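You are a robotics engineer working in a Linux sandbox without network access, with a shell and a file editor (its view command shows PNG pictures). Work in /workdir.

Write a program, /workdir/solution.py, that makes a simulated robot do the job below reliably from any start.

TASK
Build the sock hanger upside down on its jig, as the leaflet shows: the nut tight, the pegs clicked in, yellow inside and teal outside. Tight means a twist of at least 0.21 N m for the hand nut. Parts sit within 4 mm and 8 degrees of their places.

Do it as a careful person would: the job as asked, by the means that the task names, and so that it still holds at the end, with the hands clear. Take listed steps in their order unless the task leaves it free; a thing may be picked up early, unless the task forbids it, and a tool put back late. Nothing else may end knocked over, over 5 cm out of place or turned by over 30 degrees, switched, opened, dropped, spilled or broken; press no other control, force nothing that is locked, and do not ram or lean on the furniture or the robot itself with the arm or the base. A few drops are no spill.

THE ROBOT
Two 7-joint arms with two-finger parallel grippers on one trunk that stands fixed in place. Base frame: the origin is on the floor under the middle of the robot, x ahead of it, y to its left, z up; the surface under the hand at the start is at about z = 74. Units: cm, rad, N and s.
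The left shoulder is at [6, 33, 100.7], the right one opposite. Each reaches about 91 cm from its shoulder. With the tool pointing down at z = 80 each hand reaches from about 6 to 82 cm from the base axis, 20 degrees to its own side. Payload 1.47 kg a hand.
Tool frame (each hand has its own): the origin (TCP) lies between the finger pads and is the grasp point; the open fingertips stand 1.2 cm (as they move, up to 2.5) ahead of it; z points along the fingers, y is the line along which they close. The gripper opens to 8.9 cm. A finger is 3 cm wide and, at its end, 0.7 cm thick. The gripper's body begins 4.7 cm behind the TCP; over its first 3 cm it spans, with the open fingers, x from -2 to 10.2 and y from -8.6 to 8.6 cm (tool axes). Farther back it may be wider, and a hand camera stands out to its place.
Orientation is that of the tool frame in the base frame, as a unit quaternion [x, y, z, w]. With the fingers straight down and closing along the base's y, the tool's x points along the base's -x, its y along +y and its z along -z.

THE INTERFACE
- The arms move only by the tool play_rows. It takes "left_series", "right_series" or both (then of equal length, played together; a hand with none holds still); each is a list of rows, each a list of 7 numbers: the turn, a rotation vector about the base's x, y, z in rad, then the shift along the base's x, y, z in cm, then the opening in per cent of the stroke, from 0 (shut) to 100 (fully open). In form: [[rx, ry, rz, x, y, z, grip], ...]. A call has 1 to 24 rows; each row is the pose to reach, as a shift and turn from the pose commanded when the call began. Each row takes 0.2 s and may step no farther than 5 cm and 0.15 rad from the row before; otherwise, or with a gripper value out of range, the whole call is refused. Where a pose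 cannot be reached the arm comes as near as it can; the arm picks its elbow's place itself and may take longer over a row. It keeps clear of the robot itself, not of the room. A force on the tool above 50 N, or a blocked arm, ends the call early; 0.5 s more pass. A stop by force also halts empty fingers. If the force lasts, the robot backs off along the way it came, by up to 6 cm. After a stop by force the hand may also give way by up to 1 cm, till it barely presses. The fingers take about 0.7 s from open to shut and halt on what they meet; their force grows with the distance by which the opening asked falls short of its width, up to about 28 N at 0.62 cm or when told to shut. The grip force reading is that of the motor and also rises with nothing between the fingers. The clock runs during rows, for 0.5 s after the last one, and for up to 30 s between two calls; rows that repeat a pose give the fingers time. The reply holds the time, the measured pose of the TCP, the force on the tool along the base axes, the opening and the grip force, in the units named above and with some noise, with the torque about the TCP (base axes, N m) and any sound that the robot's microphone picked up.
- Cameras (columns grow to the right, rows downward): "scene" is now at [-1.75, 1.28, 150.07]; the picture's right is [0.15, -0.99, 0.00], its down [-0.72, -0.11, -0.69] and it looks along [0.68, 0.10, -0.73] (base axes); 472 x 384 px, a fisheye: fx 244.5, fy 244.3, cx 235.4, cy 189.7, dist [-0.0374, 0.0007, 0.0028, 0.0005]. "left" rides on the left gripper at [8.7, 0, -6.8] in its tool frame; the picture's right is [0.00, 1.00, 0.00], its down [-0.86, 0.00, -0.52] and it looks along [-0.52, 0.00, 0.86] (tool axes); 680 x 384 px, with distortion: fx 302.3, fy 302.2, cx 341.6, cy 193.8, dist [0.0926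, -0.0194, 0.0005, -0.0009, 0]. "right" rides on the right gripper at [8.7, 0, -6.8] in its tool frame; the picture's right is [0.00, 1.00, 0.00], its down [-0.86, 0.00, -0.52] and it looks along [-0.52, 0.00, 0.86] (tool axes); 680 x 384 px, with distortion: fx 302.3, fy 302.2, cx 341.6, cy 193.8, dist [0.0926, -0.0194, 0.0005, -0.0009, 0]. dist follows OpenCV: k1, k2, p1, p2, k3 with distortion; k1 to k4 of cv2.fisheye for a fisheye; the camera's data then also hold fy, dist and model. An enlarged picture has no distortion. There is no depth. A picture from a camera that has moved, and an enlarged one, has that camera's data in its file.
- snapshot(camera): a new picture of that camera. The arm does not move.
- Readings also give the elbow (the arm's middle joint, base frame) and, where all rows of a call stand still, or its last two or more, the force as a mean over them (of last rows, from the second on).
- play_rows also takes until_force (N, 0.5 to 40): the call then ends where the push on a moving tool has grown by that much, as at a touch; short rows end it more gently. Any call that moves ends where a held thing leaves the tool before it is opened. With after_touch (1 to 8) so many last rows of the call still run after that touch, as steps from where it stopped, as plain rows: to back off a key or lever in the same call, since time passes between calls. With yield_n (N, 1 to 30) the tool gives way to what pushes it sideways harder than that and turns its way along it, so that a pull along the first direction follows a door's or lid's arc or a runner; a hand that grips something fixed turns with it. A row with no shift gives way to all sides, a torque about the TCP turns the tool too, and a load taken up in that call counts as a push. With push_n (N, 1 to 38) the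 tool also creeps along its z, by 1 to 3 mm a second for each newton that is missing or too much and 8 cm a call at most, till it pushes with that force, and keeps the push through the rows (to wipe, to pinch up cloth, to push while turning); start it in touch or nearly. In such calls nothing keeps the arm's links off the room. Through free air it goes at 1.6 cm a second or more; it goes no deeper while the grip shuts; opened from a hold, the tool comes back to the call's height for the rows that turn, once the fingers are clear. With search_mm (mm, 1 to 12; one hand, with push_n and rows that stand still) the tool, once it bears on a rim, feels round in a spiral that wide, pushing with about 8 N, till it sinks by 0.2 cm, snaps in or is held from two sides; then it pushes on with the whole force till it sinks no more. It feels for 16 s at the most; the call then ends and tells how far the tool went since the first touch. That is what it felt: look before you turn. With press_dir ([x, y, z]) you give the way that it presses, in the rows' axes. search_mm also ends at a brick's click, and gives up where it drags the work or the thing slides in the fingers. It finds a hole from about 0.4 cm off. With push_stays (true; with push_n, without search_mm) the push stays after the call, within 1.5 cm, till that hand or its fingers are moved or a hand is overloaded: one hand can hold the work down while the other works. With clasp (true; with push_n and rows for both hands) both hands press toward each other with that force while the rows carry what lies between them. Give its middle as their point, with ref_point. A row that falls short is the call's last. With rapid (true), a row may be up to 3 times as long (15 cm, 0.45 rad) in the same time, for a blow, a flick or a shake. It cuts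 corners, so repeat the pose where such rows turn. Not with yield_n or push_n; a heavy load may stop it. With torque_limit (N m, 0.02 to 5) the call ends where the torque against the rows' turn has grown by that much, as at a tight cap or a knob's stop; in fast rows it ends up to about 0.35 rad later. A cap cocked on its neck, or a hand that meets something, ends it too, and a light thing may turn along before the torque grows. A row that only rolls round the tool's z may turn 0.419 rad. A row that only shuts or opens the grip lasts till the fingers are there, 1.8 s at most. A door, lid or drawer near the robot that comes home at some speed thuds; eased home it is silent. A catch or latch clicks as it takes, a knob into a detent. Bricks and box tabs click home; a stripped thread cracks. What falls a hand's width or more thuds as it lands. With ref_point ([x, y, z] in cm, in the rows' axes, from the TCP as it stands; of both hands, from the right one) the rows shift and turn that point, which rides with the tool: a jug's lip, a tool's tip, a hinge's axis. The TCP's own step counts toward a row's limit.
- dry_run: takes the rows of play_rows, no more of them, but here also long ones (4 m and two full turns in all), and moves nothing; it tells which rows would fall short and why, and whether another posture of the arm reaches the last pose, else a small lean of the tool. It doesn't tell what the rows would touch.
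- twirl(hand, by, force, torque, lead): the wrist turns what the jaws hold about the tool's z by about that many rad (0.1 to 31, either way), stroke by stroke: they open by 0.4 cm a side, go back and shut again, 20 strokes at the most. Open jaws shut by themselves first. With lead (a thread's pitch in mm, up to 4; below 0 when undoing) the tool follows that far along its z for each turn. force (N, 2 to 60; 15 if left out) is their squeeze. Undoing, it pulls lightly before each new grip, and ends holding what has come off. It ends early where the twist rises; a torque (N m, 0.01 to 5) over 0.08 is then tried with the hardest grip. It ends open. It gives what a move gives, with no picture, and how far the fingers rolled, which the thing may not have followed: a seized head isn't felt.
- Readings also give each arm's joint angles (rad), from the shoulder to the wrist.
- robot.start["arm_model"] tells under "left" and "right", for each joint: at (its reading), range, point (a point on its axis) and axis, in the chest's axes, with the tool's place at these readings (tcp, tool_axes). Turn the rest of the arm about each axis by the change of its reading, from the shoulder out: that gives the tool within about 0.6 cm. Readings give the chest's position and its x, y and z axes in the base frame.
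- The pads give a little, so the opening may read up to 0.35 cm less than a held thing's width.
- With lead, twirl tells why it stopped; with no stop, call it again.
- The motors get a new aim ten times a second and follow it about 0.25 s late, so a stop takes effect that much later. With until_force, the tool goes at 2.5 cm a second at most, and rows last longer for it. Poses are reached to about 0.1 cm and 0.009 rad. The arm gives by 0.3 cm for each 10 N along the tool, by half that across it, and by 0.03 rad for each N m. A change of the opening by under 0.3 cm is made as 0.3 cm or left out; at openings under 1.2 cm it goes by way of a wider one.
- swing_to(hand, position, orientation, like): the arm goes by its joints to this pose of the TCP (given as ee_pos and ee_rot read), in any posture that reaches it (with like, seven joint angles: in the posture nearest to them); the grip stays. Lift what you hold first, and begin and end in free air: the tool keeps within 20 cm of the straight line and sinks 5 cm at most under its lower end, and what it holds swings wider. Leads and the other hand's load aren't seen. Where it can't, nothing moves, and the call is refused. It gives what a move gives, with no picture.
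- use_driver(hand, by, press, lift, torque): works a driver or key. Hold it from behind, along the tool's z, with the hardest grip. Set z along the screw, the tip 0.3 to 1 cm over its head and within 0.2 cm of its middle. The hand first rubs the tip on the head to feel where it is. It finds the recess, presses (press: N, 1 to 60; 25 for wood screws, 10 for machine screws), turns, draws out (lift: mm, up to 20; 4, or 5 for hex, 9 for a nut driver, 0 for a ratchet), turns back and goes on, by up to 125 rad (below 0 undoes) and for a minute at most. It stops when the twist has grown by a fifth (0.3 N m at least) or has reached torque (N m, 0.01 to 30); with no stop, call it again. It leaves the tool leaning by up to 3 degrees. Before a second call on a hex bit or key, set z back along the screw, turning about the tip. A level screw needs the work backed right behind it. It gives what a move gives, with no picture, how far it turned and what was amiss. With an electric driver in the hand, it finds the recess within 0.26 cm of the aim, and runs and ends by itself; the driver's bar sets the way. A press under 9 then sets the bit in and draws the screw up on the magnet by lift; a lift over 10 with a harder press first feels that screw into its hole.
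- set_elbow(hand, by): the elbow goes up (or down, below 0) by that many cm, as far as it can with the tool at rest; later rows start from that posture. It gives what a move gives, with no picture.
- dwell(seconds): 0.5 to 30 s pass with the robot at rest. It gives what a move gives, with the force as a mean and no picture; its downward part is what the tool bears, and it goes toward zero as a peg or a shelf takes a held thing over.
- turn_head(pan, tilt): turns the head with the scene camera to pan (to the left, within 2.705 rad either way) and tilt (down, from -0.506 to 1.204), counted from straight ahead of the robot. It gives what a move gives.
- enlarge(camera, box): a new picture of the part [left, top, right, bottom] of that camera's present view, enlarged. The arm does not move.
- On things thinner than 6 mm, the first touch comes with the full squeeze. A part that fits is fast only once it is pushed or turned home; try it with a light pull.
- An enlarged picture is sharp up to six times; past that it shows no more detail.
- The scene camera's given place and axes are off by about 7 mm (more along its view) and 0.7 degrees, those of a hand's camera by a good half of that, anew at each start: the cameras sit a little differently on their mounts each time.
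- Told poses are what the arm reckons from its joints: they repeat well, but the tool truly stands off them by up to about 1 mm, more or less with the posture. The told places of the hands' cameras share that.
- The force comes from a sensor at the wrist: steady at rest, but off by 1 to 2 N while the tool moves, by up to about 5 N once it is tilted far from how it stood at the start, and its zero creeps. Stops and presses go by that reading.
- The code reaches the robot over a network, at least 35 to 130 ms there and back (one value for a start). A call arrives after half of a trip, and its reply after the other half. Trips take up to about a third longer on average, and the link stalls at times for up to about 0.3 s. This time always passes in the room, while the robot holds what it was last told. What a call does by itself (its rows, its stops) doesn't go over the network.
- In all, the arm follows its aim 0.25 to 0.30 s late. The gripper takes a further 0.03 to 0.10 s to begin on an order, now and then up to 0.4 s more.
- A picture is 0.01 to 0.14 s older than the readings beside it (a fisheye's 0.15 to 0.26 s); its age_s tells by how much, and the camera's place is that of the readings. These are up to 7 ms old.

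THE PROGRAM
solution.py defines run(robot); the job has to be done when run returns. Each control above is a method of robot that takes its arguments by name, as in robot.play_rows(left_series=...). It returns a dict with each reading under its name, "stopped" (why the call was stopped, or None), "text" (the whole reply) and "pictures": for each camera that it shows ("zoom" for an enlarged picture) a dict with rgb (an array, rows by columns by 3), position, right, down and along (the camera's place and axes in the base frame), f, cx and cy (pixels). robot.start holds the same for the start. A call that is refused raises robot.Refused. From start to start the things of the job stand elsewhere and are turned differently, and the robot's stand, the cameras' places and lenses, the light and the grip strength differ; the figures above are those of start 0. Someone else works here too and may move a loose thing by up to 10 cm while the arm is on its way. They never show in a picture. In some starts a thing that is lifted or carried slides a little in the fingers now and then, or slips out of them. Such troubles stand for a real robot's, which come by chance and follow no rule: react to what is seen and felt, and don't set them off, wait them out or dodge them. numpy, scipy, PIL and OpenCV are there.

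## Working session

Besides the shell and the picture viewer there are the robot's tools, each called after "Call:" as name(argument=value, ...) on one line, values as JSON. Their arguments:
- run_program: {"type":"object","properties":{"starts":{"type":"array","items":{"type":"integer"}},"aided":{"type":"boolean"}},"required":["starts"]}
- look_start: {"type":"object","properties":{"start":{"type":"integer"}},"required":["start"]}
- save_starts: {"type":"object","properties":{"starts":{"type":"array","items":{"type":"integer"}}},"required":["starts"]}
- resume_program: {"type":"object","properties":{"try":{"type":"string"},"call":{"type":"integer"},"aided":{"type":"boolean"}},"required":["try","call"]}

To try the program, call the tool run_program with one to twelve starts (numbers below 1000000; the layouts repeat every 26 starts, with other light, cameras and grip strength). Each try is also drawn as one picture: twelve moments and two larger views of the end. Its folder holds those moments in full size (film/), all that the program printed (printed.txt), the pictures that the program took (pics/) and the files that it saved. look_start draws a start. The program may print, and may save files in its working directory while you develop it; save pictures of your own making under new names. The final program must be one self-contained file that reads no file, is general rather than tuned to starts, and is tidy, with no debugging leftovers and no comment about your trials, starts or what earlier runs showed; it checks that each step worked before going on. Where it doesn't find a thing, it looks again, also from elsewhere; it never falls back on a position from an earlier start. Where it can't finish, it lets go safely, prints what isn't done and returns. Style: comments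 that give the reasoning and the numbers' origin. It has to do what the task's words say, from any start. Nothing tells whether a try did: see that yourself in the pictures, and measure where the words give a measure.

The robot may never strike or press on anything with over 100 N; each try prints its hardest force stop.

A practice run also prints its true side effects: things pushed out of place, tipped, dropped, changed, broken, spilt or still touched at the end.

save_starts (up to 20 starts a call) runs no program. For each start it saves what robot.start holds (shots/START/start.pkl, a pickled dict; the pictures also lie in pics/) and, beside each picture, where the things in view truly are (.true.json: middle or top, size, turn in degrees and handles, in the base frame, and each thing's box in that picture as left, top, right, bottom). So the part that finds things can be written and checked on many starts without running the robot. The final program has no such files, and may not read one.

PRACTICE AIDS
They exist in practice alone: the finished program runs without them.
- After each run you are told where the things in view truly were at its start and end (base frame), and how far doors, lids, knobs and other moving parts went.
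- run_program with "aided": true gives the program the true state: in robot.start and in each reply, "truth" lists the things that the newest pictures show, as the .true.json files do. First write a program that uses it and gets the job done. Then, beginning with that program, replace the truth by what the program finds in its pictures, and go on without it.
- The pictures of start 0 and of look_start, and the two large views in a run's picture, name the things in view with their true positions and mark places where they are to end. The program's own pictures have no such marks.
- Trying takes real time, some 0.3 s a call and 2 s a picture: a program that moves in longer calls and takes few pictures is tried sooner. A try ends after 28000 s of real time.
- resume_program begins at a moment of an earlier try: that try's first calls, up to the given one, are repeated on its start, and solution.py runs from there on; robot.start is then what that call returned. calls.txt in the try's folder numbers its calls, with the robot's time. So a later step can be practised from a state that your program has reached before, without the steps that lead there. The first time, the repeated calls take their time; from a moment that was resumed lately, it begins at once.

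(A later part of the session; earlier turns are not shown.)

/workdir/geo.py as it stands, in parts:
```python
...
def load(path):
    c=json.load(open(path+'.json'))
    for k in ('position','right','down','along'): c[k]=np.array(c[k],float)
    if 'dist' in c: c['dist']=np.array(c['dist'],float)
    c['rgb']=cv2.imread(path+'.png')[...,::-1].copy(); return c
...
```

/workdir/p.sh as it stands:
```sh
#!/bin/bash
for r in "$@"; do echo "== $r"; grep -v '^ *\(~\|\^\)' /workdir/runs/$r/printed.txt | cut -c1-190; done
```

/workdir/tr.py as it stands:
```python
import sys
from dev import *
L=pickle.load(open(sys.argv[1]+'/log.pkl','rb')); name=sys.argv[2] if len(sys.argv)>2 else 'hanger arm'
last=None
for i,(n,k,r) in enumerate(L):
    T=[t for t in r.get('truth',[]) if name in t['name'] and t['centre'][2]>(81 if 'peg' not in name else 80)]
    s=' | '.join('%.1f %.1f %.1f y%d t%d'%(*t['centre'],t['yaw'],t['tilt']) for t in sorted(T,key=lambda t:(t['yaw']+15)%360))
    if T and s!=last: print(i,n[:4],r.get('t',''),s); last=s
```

Call:
resume_program(try="019_start1", call=233, aided=true)

```text
start 1: the program ran to its end; ended at 440 s after 23 calls; force stops 0; side effects: sd peg yellow is still touched; picture: runs/020_start1/film.png
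truly, at the start (base frame, cm): hanger arm middle [33.1, 18.4, 74.7], turned -118.0 degrees; hanger arm middle [68.1, 25.6, 74.7], turned 115.0 degrees; hanger arm middle [38.5, 37.1, 74.7], turned 39.0 degrees; hanger arm middle [48.5, 18.8, 74.7], turned 116.0 degrees; hanger arm middle [65.9, -16.5, 74.7], turned -86.0 degrees; hanger arm middle [47.8, 34.0, 74.7], turned 101.0 degrees; locking disc middle [56.5, -28.2, 74.8], turned 112.0 degrees; hand nut middle [62.4, -38.7, 74.7], turned -105.0 degrees; yellow swivel peg middle [33.4, -21.0, 78.3], turned -97.0 degrees; yellow swivel peg middle [32.8, -25.4, 78.3], turned -97.0 degrees; yellow swivel peg middle [32.3, -29.9, 78.3], turned -97.0 degrees; yellow swivel peg middle [37.6, -21.5, 78.3], turned -97.0 degrees; yellow swivel peg middle [37.0, -25.9, 78.3], turned -97.0 degrees; yellow swivel peg middle [36.4, -30.4, 78.3], turned -97.0 degrees; teal swivel peg middle [41.7, -22.0, 78.3], turned -97.0 degrees; teal swivel peg middle [41.2, -26.5, 78.3], turned -97.0 degrees
truly, at the end (base frame, cm): hanger arm middle [38.3, -5.1, 82.4], turned -151.0 degrees; hanger arm middle [38.5, 3.7, 82.4], turned 149.0 degrees; hanger arm middle [53.4, -5.8, 82.4], turned -34.0 degrees; hanger arm middle [46.3, 7.9, 82.4], turned 89.0 degrees; hanger arm middle [45.7, -9.7, 82.4], turned -92.0 degrees; hanger arm middle [53.8, 3.2, 82.4], turned 28.0 degrees; locking disc middle [46.1, -1.0, 83.9], turned 139.0 degrees; hand nut middle [46.0, -0.9, 85.4], turned -78.0 degrees; yellow swivel peg middle [38.9, -4.8, 85.9], turned -151.0 degrees; yellow swivel peg middle [32.8, -25.5, 78.3], turned -97.0 degrees; yellow swivel peg middle [32.3, -29.9, 78.3], turned -97.0 degrees; yellow swivel peg middle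 [45.7, -9.4, 85.9], turned -92.0 degrees; yellow swivel peg middle [37.0, -26.0, 78.3], turned -97.0 degrees; yellow swivel peg middle [36.4, -30.5, 78.3], turned -97.0 degrees; teal swivel peg middle [41.7, -22.1, 78.3], turned -97.0 degrees; teal swivel peg middle [41.2, -26.5, 78.3], turned -97.0 degrees
[38.53, -4.98, 89.94] [0.3, 0.0, -0.4]
[38.56, -4.97, 89.94] [-0.1, -0.6, 2.5] [-0.15, -0.34, 0.98] [-0.02, 0.07, 0.0] None None
[38.56, -4.97, 89.94] [0.2, -0.4, 2.6] [0.17, -0.38, 2.64] [-0.02, 0.06, 0.01] None None
[38.57, -4.97, 89.92] [-0.6, -0.9, 4.7] [-0.59, -0.86, 4.66] [-0.06, 0.11, 0.01] None None
[38.59, -4.97, 89.87] [-1.1, -1.4, 6.1] [-1.1, -1.3, 6.12] [-0.06, 0.15, 0.0] None None
[38.6, -4.96, 89.82] [-1.9, -2.0, 8.8] [-1.85, -2.06, 8.82] [-0.13, 0.2, 0.01] None None
[38.61, -4.95, 89.82] [-2.2, -2.5, 10.1] [-2.17, -2.44, 10.02] [-0.12, 0.24, 0.0] None None
[38.63, -4.94, 89.8] [-2.6, -2.9, 11.8] [-2.68, -2.89, 11.78] [-0.17, 0.29, 0.0] None None
[38.63, -4.96, 89.72] [-2.8, -2.0, 12.5] [-2.8, -1.98, 12.66] [-0.12, 0.31, 0.01] None None
[38.65, -4.94, 89.7] [-3.2, -3.1, 14.4] [-3.3, -3.16, 14.38] [-0.22, 0.37, 0.0] None None
[38.66, -4.94, 89.68] [-3.8, -2.6, 16.2] [-3.81, -2.77, 16.29] [-0.2, 0.4, 0.02] None None
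[38.66, -4.93, 89.63] [-4.4, -3.0, 17.9] [-4.48, -2.99, 17.91] [-0.19, 0.4, 0.01] None None
[38.65, -4.92, 89.63] [-3.5, -3.3, 18.2] [-3.6, -3.37, 18.26] [-0.2, 0.35, 0.01] None None
[38.67, -4.9, 89.6] [-4.0, -3.8, 20.3] [-3.93, -3.66, 20.06] [-0.21, 0.38, 0.01] None None
[38.73, -4.86, 89.56] [-3.7, -3.6, 21.2] [-4.02, -3.7, 21.33] [-0.24, 0.35, 0.01] None None
[38.81, -4.83, 89.51] [-3.0, -3.0, 21.5] [-3.34, -3.35, 21.9] [-0.19, 0.33, 0.02] None None
[38.85, -4.81, 89.5] [-2.9, -3.1, 22.9] [-3.06, -3.13, 23.0] [-0.2, 0.36, 0.01] None None
[38.92, -4.76, 89.47] [-2.9, -3.4, 24.4] [-2.99, -3.39, 24.42] [-0.19, 0.34, 0.02] None None
[38.94, -4.75, 89.45] [-2.7, -3.0, 26.3] [-2.77, -3.07, 26.24] [-0.16, 0.33, 0.02] None None
[38.97, -4.71, 89.42] [-2.8, -3.3, 28.1] [-3.02, -3.39, 28.17] [-0.17, 0.31, 0.02] None None
[38.96, -4.71, 89.15] [-0.4, -2.2, 22.0] [-1.18, -2.85, 24.97] [-0.11, 0.16, 0.02] snap None
[38.98, -4.72, 89.1] [-2.1, -2.6, 24.7] [-2.16, -2.68, 24.71] [-0.14, 0.22, 0.03] None None
[38.97, -4.71, 89.1] [-1.6, -3.1, 26.4] [-1.63, -3.31, 26.54] [-0.18, 0.21, 0.02] None None
```

```bash
cd /workdir && python3 tr.py runs/019_start1 | cut -c1-220 | head -60; ./p.sh 019_start1 | head -90
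```

```text
34 play 67.9 38.2 -5.4 88.6 y-150 t1
35 play 69.1 38.3 -5.3 85.6 y-150 t0
36 snap  38.3 -5.4 85.6 y-150 t0
37 play 70.3 38.3 -5.3 84.2 y-150 t1
38 play 72.8 38.3 -5.4 82.4 y-150 t0
48 play 88.0 38.3 -5.4 82.4 y-150 t0 | 45.9 -9.9 88.5 y-91 t0
49 play 89.4 38.3 -5.4 82.4 y-150 t0 | 45.9 -9.9 85.5 y-90 t0
51 play 90.6 38.3 -5.4 82.4 y-150 t0 | 45.9 -9.9 84.1 y-90 t0
52 play 93.2 38.3 -5.4 82.4 y-150 t0 | 46.0 -9.8 82.4 y-90 t0
63 play 112.6 45.9 7.8 88.6 y90 t0 | 38.3 -5.4 82.4 y-150 t0 | 46.0 -9.8 82.4 y-90 t0
64 play 114.0 45.9 7.9 85.5 y90 t0 | 38.3 -5.4 82.4 y-150 t0 | 46.0 -9.8 82.4 y-90 t0
66 play 115.2 46.0 7.8 84.1 y90 t0 | 38.3 -5.4 82.4 y-150 t0 | 46.0 -9.8 82.4 y-90 t0
67 play 117.8 46.0 7.8 82.4 y90 t0 | 38.3 -5.4 82.4 y-150 t0 | 46.0 -9.9 82.4 y-90 t0
81 play 142.6 53.6 3.3 88.6 y30 t0 | 46.0 7.8 82.4 y90 t0 | 38.3 -5.4 82.4 y-150 t0 | 46.0 -9.9 82.4 y-90 t0
82 play 144.0 53.6 3.4 85.6 y30 t1 | 46.0 7.8 82.4 y90 t0 | 38.3 -5.4 82.4 y-150 t0 | 46.0 -9.9 82.4 y-90 t0
84 play 145.2 53.6 3.3 84.1 y29 t0 | 46.0 7.8 82.4 y90 t0 | 38.3 -5.4 82.4 y-150 t0 | 46.0 -9.9 82.4 y-90 t0
85 play 147.5 53.6 3.4 82.4 y30 t0 | 46.0 7.8 82.4 y90 t0 | 38.3 -5.4 82.4 y-150 t0 | 46.0 -9.9 82.4 y-90 t0
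95 play 163.7 53.6 3.4 82.4 y30 t0 | 46.0 7.8 82.4 y90 t0 | 38.2 3.4 88.6 y150 t0 | 38.3 -5.4 82.4 y-150 t0 | 46.0 -9.9 82.4 y-90 t0
96 play 165.2 53.6 3.4 82.4 y30 t0 | 46.0 7.8 82.4 y90 t0 | 38.3 3.4 85.6 y150 t0 | 38.3 -5.4 82.4 y-150 t0 | 46.0 -9.9 82.4 y-90 t0
98 play 166.4 53.6 3.4 82.4 y30 t0 | 46.0 7.8 82.4 y90 t0 | 38.3 3.4 84.1 y150 t0 | 38.3 -5.4 82.4 y-150 t0 | 46.0 -9.9 82.4 y-90 t0
99 play 168.8 53.6 3.4 82.4 y30 t0 | 46.0 7.8 82.4 y90 t0 | 38.3 3.4 82.4 y150 t0 | 38.3 -5.4 82.4 y-150 t0 | 46.0 -9.9 82.4 y-90 t0
109 play 184.7 53.6 3.4 82.4 y30 t0 | 46.0 7.8 82.4 y90 t0 | 38.3 3.4 82.4 y150 t0 | 38.3 -5.4 82.4 y-150 t0 | 46.0 -9.9 82.4 y-90 t0 | 53.6 -5.5 88.6 y-30 t0
110 play 185.9 53.6 3.4 82.4 y30 t0 | 46.0 7.8 82.4 y90 t0 | 38.3 3.4 82.4 y150 t0 | 38.3 -5.4 82.4 y-150 t0 | 46.0 -9.9 82.4 y-90 t0 | 53.6 -5.5 85.6 y-30 t0
112 play 187.1 53.6 3.4 82.4 y30 t0 | 46.0 7.8 82.4 y90 t0 | 38.3 3.4 82.4 y150 t0 | 38.3 -5.4 82.4 y-150 t0 | 46.0 -9.9 82.4 y-90 t0 | 53.6 -5.6 84.2 y-31 t0
113 play 189.6 53.6 3.4 82.4 y30 t0 | 46.0 7.8 82.4 y90 t0 | 38.3 3.4 82.4 y150 t0 | 38.3 -5.4 82.4 y-150 t0 | 45.9 -9.9 82.4 y-90 t0 | 53.5 -5.5 82.4 y-30 t0
129 play 219.3 53.6 3.4 82.4 y30 t0 | 46.0 7.8 82.4 y90 t0 | 38.3 3.4 82.4 y150 t0 | 38.3 -5.4 82.4 y-150 t0 | 45.9 -9.9 82.4 y-90 t0 | 53.5 -5.6 82.4 y-30 t0
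144 play 240.8 53.6 3.3 82.4 y30 t0 | 46.0 7.8 82.4 y90 t0 | 38.3 3.4 82.4 y150 t0 | 38.3 -5.4 82.4 y-150 t0 | 45.9 -9.9 82.4 y-90 t0 | 53.6 -5.6 82.4 y-30 t0
147 play 249.4 53.6 3.3 82.4 y30 t0 | 46.0 7.8 82.4 y89 t0 | 38.3 3.4 82.4 y150 t0 | 38.3 -5.4 82.4 y-150 t0 | 45.9 -9.9 82.4 y-90 t0 | 53.6 -5.6 82.4 y-30 t0
151 play 255.7 53.6 3.4 82.4 y30 t0 | 46.0 7.8 82.4 y89 t0 | 38.3 3.4 82.4 y150 t0 | 38.3 -5.4 82.4 y-150 t0 | 46.0 -9.9 82.4 y-90 t0 | 53.6 -5.5 82.4 y-31 t0
152 play 259.9 53.6 3.3 82.4 y30 t0 | 46.0 7.8 82.4 y90 t0 | 38.3 3.4 82.4 y151 t0 | 38.3 -5.4 82.4 y-150 t0 | 45.9 -9.9 82.4 y-90 t0 | 53.5 -5.6 82.4 y-30 t0
153 play 261.2 53.6 3.3 82.4 y30 t0 | 46.0 7.8 82.4 y90 t0 | 38.3 3.4 82.4 y150 t0 | 38.3 -5.4 82.4 y-150 t0 | 45.9 -9.9 82.4 y-90 t0 | 53.5 -5.6 82.4 y-30 t0
156 play 266.2 53.6 3.3 82.4 y30 t0 | 46.0 7.8 82.4 y90 t0 | 38.3 3.4 82.4 y151 t0 | 38.3 -5.4 82.4 y-150 t0 | 45.9 -9.9 82.4 y-90 t0 | 53.6 -5.6 82.4 y-30 t0
157 play 270.5 53.6 3.3 82.4 y31 t0 | 46.1 7.8 82.4 y90 t0 | 38.3 3.4 82.4 y151 t0 | 38.2 -5.4 82.4 y-150 t0 | 45.8 -9.9 82.4 y-90 t0 | 53.5 -5.6 82.4 y-30 t0
158 play 271.7 53.6 3.3 82.4 y30 t0 | 46.0 7.8 82.4 y90 t0 | 38.3 3.4 82.4 y150 t0 | 38.2 -5.4 82.4 y-150 t0 | 45.8 -9.9 82.4 y-90 t0 | 53.5 -5.6 82.4 y-30 t0
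161 play 277.6 53.6 3.3 82.4 y30 t0 | 46.0 7.8 82.4 y90 t0 | 38.3 3.4 82.4 y151 t0 | 38.2 -5.4 82.4 y-150 t0 | 45.8 -9.9 82.4 y-90 t0 | 53.5 -5.6 82.4 y-30 t0
162 play 281.8 53.6 3.3 82.4 y30 t0 | 46.0 7.8 82.4 y90 t0 | 38.3 3.4 82.4 y150 t0 | 38.3 -5.4 82.4 y-150 t0 | 45.9 -9.9 82.4 y-89 t0 | 53.5 -5.6 82.4 y-30 t0
166 play 288.1 53.6 3.3 82.4 y30 t0 | 46.0 7.8 82.4 y90 t0 | 38.3 3.4 82.4 y151 t0 | 38.3 -5.4 82.4 y-150 t0 | 45.9 -9.9 82.4 y-89 t0 | 53.5 -5.6 82.4 y-31 t0
167 play 292.4 53.6 3.3 82.4 y30 t0 | 46.0 7.8 82.4 y90 t0 | 38.3 3.5 82.4 y151 t0 | 38.2 -5.3 82.4 y-149 t0 | 45.8 -9.8 82.4 y-89 t0 | 53.5 -5.6 82.4 y-30 t0
169 play 296.6 53.6 3.3 82.4 y30 t0 | 46.0 7.8 82.4 y90 t0 | 38.3 3.5 82.4 y150 t0 | 38.2 -5.3 82.4 y-150 t0 | 45.8 -9.9 82.4 y-89 t0 | 53.5 -5.6 82.4 y-30 t0
171 play 298.7 53.6 3.3 82.4 y30 t0 | 46.0 7.8 82.4 y90 t0 | 38.3 3.5 82.4 y150 t0 | 38.2 -5.4 82.4 y-150 t0 | 45.8 -9.9 82.4 y-89 t0 | 53.5 -5.6 82.4 y-30 t0
172 play 303.3 53.7 3.3 82.4 y30 t0 | 46.0 7.8 82.4 y90 t0 | 38.3 3.4 82.4 y150 t0 | 38.3 -5.5 82.4 y-150 t0 | 45.9 -9.9 82.4 y-90 t0 | 53.6 -5.6 82.4 y-30 t0
176 play 310.1 53.7 3.3 82.4 y30 t0 | 46.0 7.8 82.4 y90 t0 | 38.4 3.4 82.4 y150 t0 | 38.4 -5.5 82.4 y-150 t0 | 45.9 -9.9 82.4 y-90 t0 | 53.6 -5.6 82.4 y-31 t0
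177 play 314.8 53.7 3.3 82.4 y30 t0 | 46.0 7.8 82.4 y90 t0 | 38.3 3.4 82.4 y150 t0 | 38.3 -5.4 82.4 y-149 t0 | 45.9 -9.9 82.4 y-89 t0 | 53.5 -5.6 82.4 y-30 t0
179 play 319.0 53.6 3.3 82.4 y30 t0 | 46.0 7.8 82.4 y90 t0 | 38.3 3.4 82.4 y150 t0 | 38.3 -5.4 82.4 y-149 t0 | 45.9 -9.9 82.4 y-89 t0 | 53.5 -5.6 82.4 y-30 t0
182 play 325.3 53.7 3.3 82.4 y30 t0 | 46.0 7.8 82.4 y90 t0 | 38.3 3.4 82.4 y150 t0 | 38.3 -5.5 82.4 y-149 t0 | 45.9 -9.9 82.4 y-90 t0 | 53.5 -5.6 82.4 y-30 t0
186 play 332.0 53.7 3.3 82.4 y30 t0 | 46.0 7.8 82.4 y90 t0 | 38.3 3.4 82.4 y151 t0 | 38.3 -5.5 82.4 y-149 t0 | 45.9 -9.8 82.4 y-90 t0 | 53.5 -5.6 82.4 y-31 t0
187 play 338.6 53.6 3.2 82.4 y30 t0 | 46.1 7.8 82.4 y90 t0 | 38.3 3.4 82.4 y151 t0 | 38.3 -5.4 82.4 y-149 t0 | 45.9 -9.9 82.4 y-90 t0 | 53.4 -5.8 82.4 y-32 t0
188 play 341.8 53.7 3.3 82.4 y30 t0 | 46.1 7.8 82.4 y90 t0 | 38.3 3.4 82.4 y151 t0 | 38.3 -5.4 82.4 y-149 t0 | 45.8 -9.8 82.4 y-90 t0 | 53.4 -5.7 82.4 y-32 t0
189 play 343.1 53.6 3.3 82.4 y30 t0 | 46.0 7.8 82.4 y90 t0 | 38.3 3.4 82.4 y151 t0 | 38.3 -5.4 82.4 y-149 t0 | 45.8 -9.8 82.4 y-90 t0 | 53.4 -5.7 82.4 y-32 t0
192 play 348.1 53.7 3.3 82.4 y30 t0 | 46.0 7.8 82.4 y90 t0 | 38.3 3.4 82.4 y150 t0 | 38.2 -5.5 82.4 y-150 t0 | 45.8 -10.0 82.4 y-90 t0 | 53.4 -5.8 82.4 y-32 t0
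193 play 352.9 53.7 3.3 82.4 y30 t0 | 46.0 7.8 82.4 y90 t0 | 38.3 3.4 82.4 y151 t0 | 38.3 -5.5 82.4 y-149 t0 | 46.0 -9.9 82.4 y-89 t0 | 53.5 -5.7 82.4 y-32 t0
194 play 354.1 53.7 3.3 82.4 y30 t0 | 46.0 7.8 82.4 y90 t0 | 38.3 3.4 82.4 y151 t0 | 38.3 -5.5 82.4 y-149 t0 | 46.0 -9.9 82.4 y-89 t0 | 53.4 -5.7 82.4 y-33 t0
198 play 359.0 53.6 3.2 82.4 y29 t0 | 46.0 7.7 82.4 y90 t0 | 38.3 3.4 82.4 y150 t0 | 38.2 -5.5 82.4 y-149 t0 | 45.9 -10.0 82.4 y-90 t0 | 53.4 -5.8 82.4 y-33 t0
199 play 360.3 53.6 3.2 82.4 y29 t0 | 46.0 7.8 82.4 y89 t0 | 38.3 3.5 82.4 y150 t0 | 38.2 -5.4 82.4 y-150 t0 | 45.8 -9.9 82.4 y-90 t0 | 53.3 -5.8 82.4 y-33 t0
200 play 361.5 53.7 3.1 82.4 y29 t0 | 46.1 7.8 82.4 y89 t0 | 38.4 3.5 82.4 y150 t0 | 38.2 -5.4 82.4 y-150 t0 | 45.8 -9.9 82.4 y-90 t0 | 53.3 -5.9 82.4 y-34 t0
201 play 362.7 53.7 3.2 82.4 y29 t0 | 46.0 7.8 82.4 y90 t0 | 38.3 3.5 82.4 y150 t0 | 38.2 -5.4 82.4 y-150 t0 | 45.8 -9.9 82.4 y-90 t0 | 53.3 -5.8 82.4 y-33 t0
218 play 387.8 53.7 3.2 82.4 y29 t0 | 46.0 7.8 82.4 y90 t0 | 38.3 3.5 82.4 y150 t0 | 38.2 -5.3 82.4 y-150 t0 | 45.8 -9.9 82.4 y-90 t0 | 53.3 -5.8 82.4 y-33 t0
219 play 394.6 53.7 3.2 82.4 y28 t0 | 46.2 7.9 82.4 y89 t0 | 38.4 3.7 82.4 y149 t0 | 38.2 -5.2 82.4 y-150 t0 | 45.7 -9.8 82.4 y-91 t0 | 53.3 -5.8 82.4 y-34 t0
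233 play 413.1 53.8 3.2 82.4 y28 t0 | 46.2 7.9 82.4 y89 t0 | 38.5 3.7 82.4 y149 t0 | 38.2 -5.2 82.4 y-151 t0 | 45.7 -9.7 82.4 y-91 t0 | 53.4 -5.8 82.4 y-34 t0
234 play 430.3 53.7 3.2 82.4 y29 t0 | 46.0 7.8 82.4 y90 t0 | 38.3 3.4 82.4 y150 t0 | 38.1 -5.2 82.4 y-152 t0 | 45.7 -9.9 82.4 y-91 t0 | 53.3 -5.9 82.4 y-33 t0
== 019_start1
jig right [45.84 -1.03 81.68] [0.86 0.81]
heading 30.0 [0.12 0.41 0.2 ]
jig left [45.93 -1.04 81.69] [0.86 0.94]
heading 29.5 [ 0.07 -0.33 -0.03]
leaflet [-0.81 -0.36] [74.6 -6.8] -5.4 [0.79 1.   0.32]
@ 26 bar cpu 5
pick bar right [32.98 18.37 74.7 ] -118.2 lean 0.00 open 2.9 cost 0.0 seat 3 t 58.3
 hold [-0.01 -0.01 -0.07] [-0.     0.003  0.002] [1.   1.   0.81 1.  ] True 1.2
 aim [ 0.01 -0.02 -0.04] [ 0.    -0.003 -0.001] hub [45.96 -1.01] 29.5 sag 0.04
 down -0.02 [-0.4  0.   1.3] None
 after True [45.97 -0.99] 29.8 sag 0.01
@ 41 bar cpu 5
pick bar right [ 65.87 -16.56  74.7 ] -86.3 lean 0.00 open 2.9 cost 0.0 seat 4 t 79.3
 hold [-0.06 -0.    0.05] [ 0.002 -0.     0.003] [0.81 1.   0.8  1.  ] True 1.2
 aim [-0.06  0.03  0.08] [ 0.    -0.004 -0.   ] hub [45.92 -1.  ] 29.8 sag 0.02
 down 0.05 [-0.2  0.2  0.4] None
 after True [45.91 -0.97] 29.9 sag 0.03
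@ 55 bar cpu 6
pick bar right [48.44 18.83 74.7 ] 115.7 lean 0.00 open 2.9 cost 0.2 seat 1 t 103.2
 hold [ 0.02  0.   -0.02] [ 0.001  0.003 -0.   ] [0.81 1.   1.   1.  ] True 1.2
 aim [ 0.06 -0.08  0.02] [-0.004 -0.003 -0.003] hub [45.93 -1.03] 29.9 sag 0.02
 down 0.06 [ 0.1 -0.1  1. ] None
 after True [45.95 -1.07] 29.9 sag 0.04
@ 70 bar cpu 6
pick bar left [47.73 34.06 74.7 ] 100.9 lean 0.00 open 2.9 cost 0.0 seat 0 t 132.6
 hold [ 0.01 -0.   -0.07] [-0.001  0.003  0.001] [0.8 1.  1. ] True 1.2
 aim [-0.09 -0.03  0.02] [-0.001 -0.005 -0.004] hub [45.91 -0.99] 29.6 sag 0.06
 down -0.00 [-0.4 -0.4  1.2] None
 after True [45.88 -1.02] 29.7 sag 0.01
@ 88 bar cpu 7
pick bar left [68.07 25.65 74.7 ] 115.0 lean 0.00 open 2.9 cost 0.0 seat 2 t 154.0
 hold [ 0.01 -0.   -0.03] [-0.001  0.002  0.002] [1.   1.   0.64] True 1.2
 aim [ 0.02 -0.02  0.01] [-0.     0.004  0.001] hub [45.9  -1.07] 29.7 sag 0.04
 down 0.05 [ 0.  -0.1  0.4] None
 after True [45.91 -1.1 ] 29.7 sag 0.00
@ 102 bar cpu 7
pick bar left [38.54 37.16 74.7 ] 38.6 lean 0.00 open 2.9 cost 0.0 seat 5 t 174.9
 hold [ 0.02 -0.   -0.04] [-0.    -0.005  0.002] [0.92 1.   1.   1.  ] False 1.2
 aim [-0.02  0.01  0.01] [-0.003 -0.006 -0.003] hub [45.89 -1.09] 29.7 sag 0.06
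 down 0.02 [ 0.  -0.5  0.9] None
 after True [45.88 -1.09] 29.6 sag 0.04
@ 116 disc cpu 8
pick disc right [ 56.43 -28.23  74.8 ] 0.0 lean 0.00 open 4.7 cost 0.0 seat 0 t 203.7
 hold [-0.11  0.01  0.05] [ 0.     0.016 -0.001] [1. 1.] True 2.96
 hold2 [-0.1   0.01  0.04] [-0.001  0.013 -0.   ] [1. 1.]
 aim [ 0.17 -0.    0.07] [0.014 0.004 0.006] hub [45.93 -1.09] 29.7 sag 0.01
 down 0.01 [0.3 0.  0.6] None
 after True [45.92 -1.11] 29.7 sag 0.05
@ 132 nut cpu 8
pick nut right [ 62.38 -38.78  74.7 ] -0.0 lean 0.00 open 5.0 cost 0.0 seat 0 t 225.7
 hold [-0.02  0.   -0.08] [-0.     0.037 -0.   ] [0.98 1.  ] True 3.33
 hold2 [-0.09 -0.   -0.01] [-0.     0.002 -0.   ] [0.98 1.  ]
 aim [ 0.04 -0.04  0.05] [ 0.002 -0.006  0.002] hub [45.92 -1.12] 29.7 sag 0.02
 down 1.20 [0.8 0.2 0.4] None
 stroke 4.5 z 88.58 [0.2 0.2 0.4] [-0.03, 0.05, 0.03] 3.28 2.27 
 stroke 9.0 z 88.32 [0.7 0.4 0.3] [-0.03, 0.1, 0.03] 3.2 2.27 
 stroke 13.5 z 88.21 [0.1 0.2 0.2] [-0.04, 0.1, 0.02] 3.2 2.27 
 stroke 18.0 z 88.07 [ 0.5 -0.4  0. ] [-0.03, 0.07, 0.04] 3.25 2.27 
 stroke 22.5 z 87.95 [1.3 2.6 0. ] [0.0, 0.08, 0.04] 3.28 2.27 
 stroke 27.0 z 87.80 [ 0.1 -0.1  0.1] [0.02, 0.05, 0.01] 3.33 2.27 
 stroke 31.5 z 87.69 [1.  2.5 0. ] [0.08, -0.02, 0.01] 3.28 2.27 
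 stroke 36.0 z 87.52 [-0.1  0.5  0.3] [0.03, 0.15, 0.03] 3.25 2.26 
 stroke 37.6 z 87.47 [0.7 0.3 0.1] [0.04, -0.07, -0.09] 3.17 -0.57 d): the torque grew by the amount asked; t
 twist 0.18000000000000002 -0.01 5.33 None
 twist 0.26 -0.01 5.248 None
 twist 0.3 -0.01 5.224 None
 after True [45.85 -1.07] 29.2 sag 0.03
@ 207 yellow peg cpu 10
pick yellow peg right [ 37.53 -21.5   78.35] -97.2 lean 0.00 open 2.9 cost 0.0 seat 4 t 375.4
 hold [-0.04 -0.    0.01] [ 0.001 -0.021  0.001] [1.] True 1.2
 hold2 [-0.1  -0.    0.01] [ 0.001 -0.005  0.   ] [1.]
 socket [-0.07  0.13 -0.  ] [1. 1.]
 aim [ 0.07  0.09 -0.1 ] [ 0.005  0.002 -0.018] hub [45.86 -1.2 ] 28.3 sag -0.12
 down 0.80 [ 0.4 -0.1 -0.7] None
 search 0.10 snap [-0.23 -1.09  8.76] [-0.17, 0.21, -0.61] ): it sank and bears again, or is held from two sides; the com
 after True [45.85 -1.15] 28.1 sag -0.14
@ 222 yellow peg cpu 11
pick yellow peg right [ 33.37 -21.05  78.35] -97.1 lean 0.00 open 2.9 cost 0.0 seat 3 t 399.7
 hold [-0.07  0.   -0.05] [-0.002 -0.005  0.001] [0.97] True 1.2
 hold2 [-0.12  0.   -0.  ] [-0.002  0.     0.001] [0.97]
 socket [ 0.    0.01 -0.  ] [0.96 1.  ]
 aim [0.19 0.23 0.12] [0.007 0.002 0.008] hub [45.91 -0.97] 28.5 sag -0.02
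 down 0.56 [ 0.3  0.  -0.4] None
 search 0.29 None [-0.48 -0.96  7.73] [-0.19, -0.04, -0.18] 
 search 0.26 None [ 2.03 -0.41  7.88] [-0.21, 0.0, -0.06] 
 hold [-0.02 -0.    0.03] [0.002 0.047 0.001] [0.81] True 1.2
 hold2 [ 0.21 -0.    0.  ] [ 0.001  0.003 -0.   ] [0.66]
 socket [-0.03 -0.08  0.  ] [0.25 0.5 ]
 aim [-0.   -0.11 -0.01] [-0.001 -0.003 -0.009] hub [46.01 -0.98] 28.5 sag 0.00
```

```bash
cd /workdir && python3 tr.py runs/019_start3 | cut -c1-220 | head -50; ./p.sh 019_start3 | head -100; python3 - <<'E'
import pickle
L=pickle.load(open('/workdir/runs/019_start1/log.pkl','rb'))
for t in L[222][2]['truth']: print(t)
E
```

```text
28 play 57.9 48.6 -1.7 88.5 y30 t0
29 play 59.3 48.7 -1.6 85.6 y30 t0
31 play 60.5 48.6 -1.5 84.1 y30 t0
32 play 62.7 48.6 -1.7 82.4 y30 t0
42 play 77.2 48.6 -1.7 82.4 y30 t0 | 41.0 2.8 88.5 y90 t0
43 play 78.5 48.6 -1.7 82.4 y30 t0 | 41.1 2.9 85.5 y90 t0
45 play 79.6 48.6 -1.7 82.4 y30 t0 | 41.0 2.8 84.2 y90 t0
46 play 82.2 48.6 -1.7 82.4 y30 t0 | 41.0 2.8 82.4 y90 t0
71 play 133.8 48.6 -1.7 82.4 y30 t0 | 41.0 2.8 82.4 y90 t0 | 33.4 -1.7 88.5 y150 t0
72 play 135.0 48.6 -1.7 82.4 y30 t0 | 41.0 2.8 82.4 y90 t0 | 33.3 -1.7 85.6 y150 t0
73 snap  48.6 -1.7 82.4 y30 t0 | 41.0 2.8 82.4 y90 t0 | 33.4 -1.7 85.6 y150 t0
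74 play 136.2 48.6 -1.7 82.4 y30 t0 | 41.0 2.8 82.4 y90 t0 | 33.3 -1.7 84.1 y151 t0
75 play 138.7 48.7 -1.7 82.4 y30 t0 | 41.0 2.8 82.4 y91 t0 | 33.4 -1.7 82.4 y151 t0
85 play 155.0 48.7 -1.7 82.4 y30 t0 | 41.0 2.8 82.4 y91 t0 | 33.4 -1.7 82.4 y151 t0 | 33.4 -10.5 88.5 y-150 t0
86 play 156.2 48.7 -1.7 82.4 y30 t0 | 41.0 2.8 82.4 y91 t0 | 33.4 -1.7 82.4 y151 t0 | 33.2 -10.6 85.6 y-150 t0
88 play 157.4 48.7 -1.7 82.4 y30 t0 | 41.0 2.8 82.4 y91 t0 | 33.4 -1.7 82.4 y151 t0 | 33.5 -10.5 84.1 y-150 t0
89 play 159.9 48.7 -1.7 82.4 y30 t0 | 41.0 2.8 82.4 y91 t0 | 33.4 -1.7 82.4 y151 t0 | 33.3 -10.6 82.4 y-150 t0
130 play 240.6 48.7 -1.7 82.4 y30 t0 | 41.0 2.8 82.4 y91 t0 | 33.4 -1.7 82.4 y151 t0 | 33.3 -10.6 82.4 y-150 t0 | 48.6 -10.3 88.7 y-29 t0
131 play 242.0 48.7 -1.7 82.4 y30 t0 | 41.0 2.8 82.4 y91 t0 | 33.4 -1.7 82.4 y151 t0 | 33.3 -10.6 82.4 y-150 t0 | 48.8 -10.3 85.6 y-30 t0
133 play 243.2 48.7 -1.7 82.4 y30 t0 | 41.0 2.8 82.4 y91 t0 | 33.4 -1.7 82.4 y151 t0 | 33.3 -10.6 82.4 y-150 t0 | 48.7 -10.5 84.0 y-30 t1
134 play 245.8 48.7 -1.6 82.4 y30 t0 | 41.0 2.8 82.4 y91 t0 | 33.4 -1.7 82.4 y151 t0 | 33.4 -10.5 82.4 y-149 t0 | 48.7 -10.4 82.4 y-30 t0
635 play 1235.7 48.7 -1.6 82.4 y30 t0 | 41.0 2.8 82.4 y91 t0 | 33.4 -1.7 82.4 y151 t0 | 33.4 -10.5 82.4 y-149 t0 | 38.7 -7.1 95.5 y-132 t1 | 48.7 -10.4 82.4 y-30 t0
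636 play 1238.1 48.7 -1.6 82.4 y30 t0 | 41.0 2.8 82.4 y91 t0 | 33.4 -1.7 82.4 y151 t0 | 33.4 -10.5 82.4 y-149 t0 | 41.0 -14.8 88.6 y-90 t0 | 48.7 -10.4 82.4 y-30 t0
637 play 1239.5 48.7 -1.6 82.4 y30 t0 | 41.0 2.8 82.4 y91 t0 | 33.4 -1.7 82.4 y151 t0 | 33.4 -10.5 82.4 y-149 t0 | 41.1 -14.8 85.5 y-89 t0 | 48.7 -10.4 82.4 y-30 t0
639 play 1240.8 48.7 -1.6 82.4 y30 t0 | 41.0 2.8 82.4 y91 t0 | 33.4 -1.7 82.4 y151 t0 | 33.4 -10.5 82.4 y-149 t0 | 41.1 -14.9 84.2 y-89 t0 | 48.7 -10.4 82.4 y-30 t0
640 play 1243.3 48.7 -1.6 82.4 y30 t0 | 41.0 2.8 82.4 y91 t0 | 33.4 -1.7 82.4 y151 t0 | 33.4 -10.5 82.4 y-150 t0 | 41.2 -14.9 82.4 y-89 t0 | 48.7 -10.4 82.4 y-30 t0
668 play 1287.5 48.8 -1.6 82.4 y30 t0 | 41.0 2.8 82.4 y91 t0 | 33.4 -1.7 82.4 y151 t0 | 33.5 -10.5 82.4 y-150 t0 | 41.2 -14.9 82.4 y-89 t0 | 48.8 -10.4 82.4 y-30 t0
671 play 1296.3 48.8 -1.6 82.4 y30 t0 | 41.1 2.8 82.4 y90 t0 | 33.4 -1.7 82.4 y151 t0 | 33.5 -10.5 82.4 y-150 t0 | 41.2 -14.9 82.4 y-89 t0 | 48.8 -10.4 82.4 y-30 t0
672 play 1297.5 48.8 -1.6 82.4 y30 t0 | 41.0 2.8 82.4 y90 t0 | 33.4 -1.7 82.4 y151 t0 | 33.5 -10.5 82.4 y-150 t0 | 41.2 -14.9 82.4 y-89 t0 | 48.8 -10.4 82.4 y-30 t0
675 play 1301.0 48.7 -1.5 82.4 y30 t0 | 41.0 2.8 82.4 y90 t0 | 33.4 -1.7 82.4 y151 t0 | 33.5 -10.5 82.4 y-149 t0 | 41.2 -14.9 82.4 y-89 t0 | 48.8 -10.4 82.4 y-30 t0
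676 play 1305.2 48.8 -1.6 82.4 y30 t0 | 41.1 2.8 82.4 y90 t0 | 33.4 -1.7 82.4 y151 t0 | 33.4 -10.5 82.4 y-149 t0 | 41.2 -14.9 82.4 y-88 t0 | 48.8 -10.4 82.4 y-29 t0
678 play 1309.4 48.7 -1.6 82.4 y30 t0 | 41.0 2.8 82.4 y90 t0 | 33.4 -1.7 82.4 y151 t0 | 33.4 -10.5 82.4 y-149 t0 | 41.2 -14.9 82.4 y-88 t0 | 48.8 -10.4 82.4 y-29 t0
681 play 1316.5 48.7 -1.7 82.4 y30 t0 | 41.1 2.8 82.4 y90 t0 | 33.4 -1.6 82.4 y151 t0 | 33.3 -10.4 82.4 y-149 t0 | 41.0 -14.9 82.4 y-89 t0 | 48.7 -10.5 82.4 y-29 t0
682 play 1317.7 48.7 -1.7 82.4 y30 t0 | 41.0 2.8 82.4 y90 t0 | 33.4 -1.6 82.4 y151 t0 | 33.4 -10.5 82.4 y-149 t0 | 41.0 -14.9 82.4 y-89 t0 | 48.7 -10.5 82.4 y-29 t0
683 play 1320.9 48.7 -1.7 82.4 y30 t0 | 41.1 2.8 82.4 y90 t0 | 33.4 -1.6 82.4 y151 t0 | 33.4 -10.5 82.4 y-149 t0 | 41.0 -14.9 82.4 y-89 t0 | 48.7 -10.5 82.4 y-29 t0
684 play 1321.8 48.7 -1.7 82.4 y30 t0 | 41.0 2.8 82.4 y90 t0 | 33.4 -1.6 82.4 y151 t0 | 33.4 -10.5 82.4 y-149 t0 | 41.0 -14.9 82.4 y-89 t0 | 48.7 -10.5 82.4 y-29 t0
685 play 1323.0 48.7 -1.7 82.4 y30 t0 | 41.0 2.8 82.4 y90 t0 | 33.4 -1.6 82.4 y151 t0 | 33.4 -10.5 82.4 y-149 t0 | 41.0 -14.9 82.4 y-89 t0 | 48.7 -10.5 82.4 y-30 t0
686 play 1327.2 48.7 -1.7 82.4 y30 t0 | 41.1 2.8 82.4 y90 t0 | 33.4 -1.6 82.4 y151 t0 | 33.3 -10.4 82.4 y-149 t0 | 40.9 -14.9 82.4 y-89 t0 | 48.6 -10.5 82.4 y-29 t0
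687 play 1328.4 48.7 -1.7 82.4 y30 t0 | 41.0 2.8 82.4 y90 t0 | 33.4 -1.6 82.4 y151 t0 | 33.3 -10.5 82.4 y-149 t0 | 40.9 -14.9 82.4 y-90 t0 | 48.6 -10.5 82.4 y-29 t0
690 play 1333.6 48.7 -1.7 82.4 y30 t0 | 41.1 2.8 82.4 y90 t0 | 33.3 -1.6 82.4 y151 t0 | 33.4 -10.4 82.4 y-149 t0 | 41.0 -14.8 82.4 y-90 t0 | 48.6 -10.4 82.4 y-30 t0
691 play 1337.8 48.7 -1.7 82.4 y30 t0 | 41.1 2.8 82.4 y90 t0 | 33.4 -1.7 82.4 y151 t0 | 33.4 -10.4 82.4 y-150 t0 | 41.0 -14.9 82.4 y-90 t0 | 48.7 -10.5 82.4 y-30 t0
692 play 1339.1 48.7 -1.7 82.4 y30 t0 | 41.0 2.8 82.4 y90 t0 | 33.4 -1.7 82.4 y151 t0 | 33.4 -10.4 82.4 y-150 t0 | 41.0 -14.9 82.4 y-90 t0 | 48.7 -10.5 82.4 y-30 t0
695 play 1344.1 48.7 -1.7 82.4 y29 t0 | 41.0 2.8 82.4 y90 t0 | 33.4 -1.6 82.4 y151 t0 | 33.4 -10.4 82.4 y-150 t0 | 41.0 -14.9 82.4 y-90 t0 | 48.7 -10.5 82.4 y-30 t0
696 play 1349.1 48.8 -1.7 82.4 y29 t0 | 41.1 2.8 82.4 y90 t0 | 33.4 -1.7 82.4 y151 t0 | 33.4 -10.4 82.4 y-150 t0 | 41.0 -14.9 82.4 y-90 t0 | 48.7 -10.5 82.4 y-30 t0
697 play 1350.4 48.7 -1.7 82.4 y29 t0 | 41.0 2.8 82.4 y90 t0 | 33.4 -1.7 82.4 y151 t0 | 33.4 -10.4 82.4 y-150 t0 | 41.0 -14.9 82.4 y-90 t0 | 48.7 -10.5 82.4 y-30 t0
701 play 1360.8 48.8 -1.7 82.4 y29 t0 | 41.1 2.8 82.4 y90 t0 | 33.4 -1.7 82.4 y151 t0 | 33.3 -10.4 82.4 y-150 t0 | 40.9 -14.9 82.4 y-91 t0 | 48.8 -10.5 82.4 y-29 t0
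702 play 1362.0 48.8 -1.7 82.4 y29 t0 | 41.0 2.8 82.4 y90 t0 | 33.4 -1.7 82.4 y151 t0 | 33.4 -10.4 82.4 y-150 t0 | 40.9 -14.9 82.4 y-91 t0 | 48.8 -10.5 82.4 y-29 t0
705 play 1367.1 48.8 -1.7 82.4 y29 t0 | 41.0 2.8 82.4 y90 t0 | 33.4 -1.7 82.4 y152 t0 | 33.4 -10.4 82.4 y-150 t0 | 40.9 -14.9 82.4 y-91 t0 | 48.7 -10.4 82.4 y-30 t0
706 play 1371.7 48.7 -1.7 82.4 y29 t0 | 41.1 2.8 82.4 y90 t0 | 33.4 -1.6 82.4 y151 t0 | 33.4 -10.4 82.4 y-149 t0 | 40.9 -14.9 82.4 y-90 t0 | 48.6 -10.5 82.4 y-30 t0
707 play 1372.9 48.7 -1.7 82.4 y29 t0 | 41.0 2.8 82.4 y90 t0 | 33.4 -1.6 82.4 y151 t0 | 33.4 -10.4 82.4 y-149 t0 | 40.9 -14.9 82.4 y-90 t0 | 48.6 -10.5 82.4 y-30 t0
== 019_start3
jig right [40.96 -5.98 81.67] [0.88 0.81]
heading 30.0 [0.2  0.51 0.05]
jig left [41.03 -5.9  81.75] [0.86 0.94]
heading 30.0 [-0.08 -0.28 -0.26]
leaflet [-0.18  0.  ] [ 61.4 -15.9] -0.7 [0.98 1.   0.67]
@ 20 bar cpu 3
pick bar left [52.43 17.48 74.7 ] 68.8 lean 0.00 open 2.9 cost 0.0 seat 0 t 49.3
 hold [0.02 0.   0.01] [-0.    -0.004  0.002] [0.84 1.   0.88] True 1.19
 aim [-0.05 -0.03  0.01] [0.001 0.007 0.004] hub [40.99 -5.9 ] 30.0 sag 0.09
 down 0.06 [ 0.2 -0.3  1.6] None
 after True [41.01 -5.91] 29.8 sag 0.08
@ 35 bar cpu 4
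pick bar left [65.57 21.23 74.7 ] 81.6 lean 0.00 open 2.9 cost 0.0 seat 1 t 68.4
 hold [-0.03  0.    0.02] [ 0.001 -0.003  0.   ] [0.88 1.   0.75] True 1.19
 aim [-0.08 -0.12  0.04] [-0.002  0.003  0.006] hub [40.99 -5.98] 30.2 sag 0.08
 down 0.02 [ 0.  -0.1  0.7] None
 after True [41.01 -6.  ] 30.2 sag 0.07
@ 49 bar cpu 4
pick bar left [43.03 30.04 74.7 ] 61.4 lean 0.00 open 2.9 cost 0.0 seat 2 t 124.2
 hold [ 0.03 -0.01  0.04] [-0.001 -0.004 -0.002] [1.   1.   0.47] True 1.19
 aim [-0.03  0.04  0.01] [ 0.    -0.006  0.005] hub [41.02 -5.94] 30.5 sag 0.07
 down 0.07 [0.  0.  0.8] None
 after True [41.04 -5.95] 30.5 sag 0.06
@ 78 bar cpu 7
pick bar left [31.76 35.14 74.7 ] -135.8 lean 0.00 open 2.9 cost 0.0 seat 3 t 145.1
 hold [-0.07 -0.    0.03] [ 0.001 -0.    -0.001] [1.   1.   0.69] True 1.19
 aim [ 0.15  0.05 -0.  ] [ 0.002 -0.002 -0.002] hub [41.06 -5.94] 30.5 sag 0.08
 down 0.04 [ 0.1 -0.1  0.4] None
 after True [41.   -5.93] 30.5 sag 0.07
@ 92 bar cpu 7
pick bar right [43.64 14.85 74.7 ] 62.7 lean 0.00 open 2.9 cost 0.0 seat 5 t 229.6
 hold [-0.04 -0.   -0.08] [-0.001  0.003 -0.001] [1. 1. 1. 1.] False 1.19
 aim [-0.1  -0.16 -0.03] [ 0.004  0.002 -0.006] hub [40.98 -6.04] 30.2 sag -0.00
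 down 0.08 [0.  0.4 0.7] None
 after True [40.99 -6.01] 30.4 sag -0.01
@ 137 bar cpu 13
Trouble: the bar does not stay where it was seen
@ 282 bar cpu 41
Trouble: the bar does not stay where it was seen
@ 407 bar cpu 64
Trouble: the bar does not stay where it was seen
@ 543 bar cpu 91
pick bar right [27.94 12.49 74.7 ] 121.9 lean 0.00 open 2.9 cost 0.0 seat 4 t 1224.0
 hold [-0.   -0.01 -0.01] [-0.001  0.001 -0.001] [1.   1.   0.81 1.  ] True 1.19
 aim [ 0.01 -0.03  0.06] [-0.008  0.002 -0.003] hub [40.99 -6.03] 30.5 sag 0.03
 down 0.04 [0.2 0.7 0.4] None
 after True [41.   -6.01] 30.6 sag 0.01
@ 643 disc cpu 108
pick disc right [ 40.94 -43.36  74.8 ] 0.0 lean 0.00 open 4.7 cost 0.0 seat 0 t 1249.2
 hold [-0.04 -0.01  0.13] [ 0.001  0.01  -0.   ] [1. 1.] True 2.97
 hold2 [-0.   -0.01  0.08] [ 0.    0.01 -0.  ] [1. 1.]
 aim [0.04 0.01 0.1 ] [-0.006 -0.005 -0.002] hub [41.04 -6.03] 30.4 sag 0.04
 down 0.03 [0.2 0.6 0.4] None
 after True [41.07 -6.04] 30.5 sag 0.02
@ 657 nut cpu 108
pick nut right [ 24.77 -47.72  74.7 ] -0.0 lean 0.00 open 5.0 cost 0.0 seat 0 t 1272.4
 hold [-0.01 -0.    0.01] [-0.001  0.03   0.   ] [1. 1.] True 3.21
 hold2 [ 0. -0.  0.] [-0.     0.003 -0.   ] [1. 1.]
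 aim [-0.01  0.02  0.03] [ 0.002 -0.002  0.002] hub [41.07 -6.03] 30.4 sag 0.04
 down 1.24 [0.  1.  0.6] None
 stroke 4.5 z 88.55 [-0.4  1.1  0.1] [-0.15, 0.02, 0.08] 3.27 2.26 
 stroke 9.0 z 88.45 [-0.4  0.5  0.3] [-0.06, -0.06, 0.08] 3.32 2.25 
 stroke 13.5 z 88.22 [-0.9  0.6  0.1] [-0.07, -0.04, 0.07] 3.27 2.25 
 stroke 18.0 z 88.17 [-2.   1.8  0.8] [-0.08, -0.01, 0.06] 3.24 2.25 
 stroke 22.5 z 88.00 [-0.4  0.6 -0.2] [-0.13, 0.14, 0.08] 3.16 2.25 
 stroke 27.0 z 87.86 [-1.6  0.7  0.2] [-0.08, -0.01, 0.07] 3.21 2.25 
 stroke 31.5 z 87.71 [-1.  -0.7  0. ] [-0.1, 0.0, 0.07] 3.27 2.25 
 stroke 36.0 z 87.60 [-2.7  2.2  1.3] [-0.09, -0.04, 0.08] 3.32 2.25 
 stroke 37.6 z 87.52 [-0.1  1.1 -0.1] [-0.1, -0.01, -0.04] 3.32 -0.62 d): the torque grew by the amount asked; t
 twist 0.12000000000000001 0.05 5.327 None
 twist 0.18 0.05 5.247 None
 twist 0.24 0.05 5.174 None
 twist 0.29000000000000004 0.05 5.124 None
 after True [40.89 -6.01] 29.2 sag 0.08
@ 732 yellow peg cpu 110
pick yellow peg right [ 32.18 -21.75  78.35] -95.5 lean 0.00 open 2.9 cost 0.0 seat 4 t 1422.9
 hold [-0.01  0.    0.06] [-0.    -0.02   0.001] [1.] True 1.19
 hold2 [-0.03  0.    0.01] [-0.    -0.004  0.   ] [1.]
 socket [-0.04 -0.14 -0.  ] [0.88 1.  ]
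 aim [ 0.02 -0.05 -0.09] [0.006 0.003 0.007] hub [40.93 -6.1 ] 29.6 sag -0.03
 down 0.81 [-0.1  0.7 -0.1] None
 search 0.46 None [0.14 0.27 7.83] [-0.3, -0.03, -0.23] 
 search 0.25 None [0.69 0.51 8.08] [-0.11, 0.25, -0.19] 
 hold [-0.02 -0.    0.13] [ 0.002  0.007 -0.   ] [0.94] True 1.19
 hold2 [ 0.11 -0.    0.01] [ 0.    -0.001 -0.   ] [0.91]
 socket [-0.   -0.07  0.  ] [0.   0.47]
 aim [ 0.18 -0.14  0.  ] [-0.004 -0.     0.027] hub [40.95 -6.08] 31.2 sag -0.04
 down 0.90 [-0.4  0.4 -0.1] None
 search 0.07 snap [0.12 1.7  6.06] [-0.03, -0.01, -0.22] ): it sank and bears again, or is held from two sides; the com
 after False [41.   -6.15] 34.4 sag -0.03
@ 754 yellow peg cpu 111
pick yellow peg right [ 31.72 -26.26  78.35] -95.4 lean 0.00 open 2.9 cost 0.0 seat 2 t 1493.5
 hold [0.01 0.01 0.16] [-0.006 -0.021  0.   ] [0.97] True 1.19
 hold2 [0.03 0.01 0.01] [-0.005 -0.003  0.   ] [0.97]
 socket [ 0.01  0.02 -0.  ] [1. 1.]
 aim [0.14 0.16 0.09] [-0.001  0.006 -0.005] hub [41.04 -6.04] 34.0 sag 0.05
 down 0.71 [ 0.1  0.6 -1.1] None
 search 0.26 None [-0.29  0.31  7.67] [-0.1, 0.24, -0.33] 
 search 0.10 snap [ 1.14 -2.68  9.84] [0.25, 0.23, -0.16] ): it sank and bears again, or is held from two sides; the com
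{'name': 'hanger arm', 'centre': [38.2, -5.2, 82.4], 'size': [13.7, 1.2, 1.4], 'yaw': -150.0, 'tilt': 0, 'foot_top_z': [81.7, 83.1]}
{'name': 'hanger arm', 'centre': [38.4, 3.7, 82.4], 'size': [13.7, 1.2, 1.4], 'yaw': 149.0, 'tilt': 0, 'foot_top_z': [81.7, 83.1]}
{'name': 'hanger arm', 'centre': [53.3, -5.8, 82.4], 'size': [13.7, 1.2, 1.4], 'yaw': -34.0, 'tilt': 0, 'foot_top_z': [81.7, 83.1]}
{'name': 'hanger arm', 'centre': [46.2, 7.9, 82.4], 'size': [13.7, 1.2, 1.4], 'yaw': 89.0, 'tilt': 0, 'foot_top_z': [81.7, 83.1]}
{'name': 'hanger arm', 'centre': [45.7, -9.8, 82.4], 'size': [13.7, 1.2, 1.4], 'yaw': -91.0, 'tilt': 0, 'foot_top_z': [81.7, 83.1]}
{'name': 'hanger arm', 'centre': [53.7, 3.2, 82.4], 'size': [13.7, 1.2, 1.4], 'yaw': 28.0, 'tilt': 0, 'foot_top_z': [81.7, 83.1]}
{'name': 'locking disc', 'centre': [46.0, -1.0, 83.9], 'size': [8.8, 8.8, 1.6], 'yaw': 139.0, 'tilt': 0, 'foot_top_z': [83.1, 84.7]}
{'name': 'hand nut', 'centre': [46.0, -0.9, 85.4], 'size': [3.3, 3.2, 1.4], 'yaw': -78.0, 'tilt': 0, 'foot_top_z': [84.7, 86.1]}
{'name': 'yellow swivel peg', 'centre': [33.4, -21.0, 78.3], 'size': [1.8, 1.2, 7.3], 'yaw': -97.0, 'tilt': 0, 'foot_top_z': [74.7, 82.0]}
{'name': 'yellow swivel peg', 'centre': [32.8, -25.5, 78.3], 'size': [1.8, 1.2, 7.3], 'yaw': -97.0, 'tilt': 0, 'foot_top_z': [74.7, 82.0]}
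{'name': 'yellow swivel peg', 'centre': [32.3, -30.0, 78.3], 'size': [1.8, 1.2, 7.3], 'yaw': -97.0, 'tilt': 0, 'foot_top_z': [74.7, 82.0]}
{'name': 'yellow swivel peg', 'centre': [45.7, -9.4, 85.9], 'size': [1.8, 1.2, 7.3], 'yaw': -92.0, 'tilt': 1, 'foot_top_z': [82.2, 89.5]}
{'name': 'yellow swivel peg', 'centre': [37.0, -26.0, 78.3], 'size': [1.8, 1.2, 7.3], 'yaw': -97.0, 'tilt': 0, 'foot_top_z': [74.7, 82.0]}
{'name': 'yellow swivel peg', 'centre': [36.4, -30.5, 78.3], 'size': [1.8, 1.2, 7.3], 'yaw': -97.0, 'tilt': 0, 'foot_top_z': [74.7, 82.0]}
{'name': 'teal swivel peg', 'centre': [41.7, -22.1, 78.3], 'size': [1.8, 1.2, 7.3], 'yaw': -97.0, 'tilt': 0, 'foot_top_z': [74.7, 82.0]}
{'name': 'teal swivel peg', 'centre': [41.2, -26.5, 78.3], 'size': [1.8, 1.2, 7.3], 'yaw': -97.0, 'tilt': 0, 'foot_top_z': [74.7, 82.0]}Exception ignored on flushing sys.stdout:
BrokenPipeError: [Errno 32] Broken pipe
```

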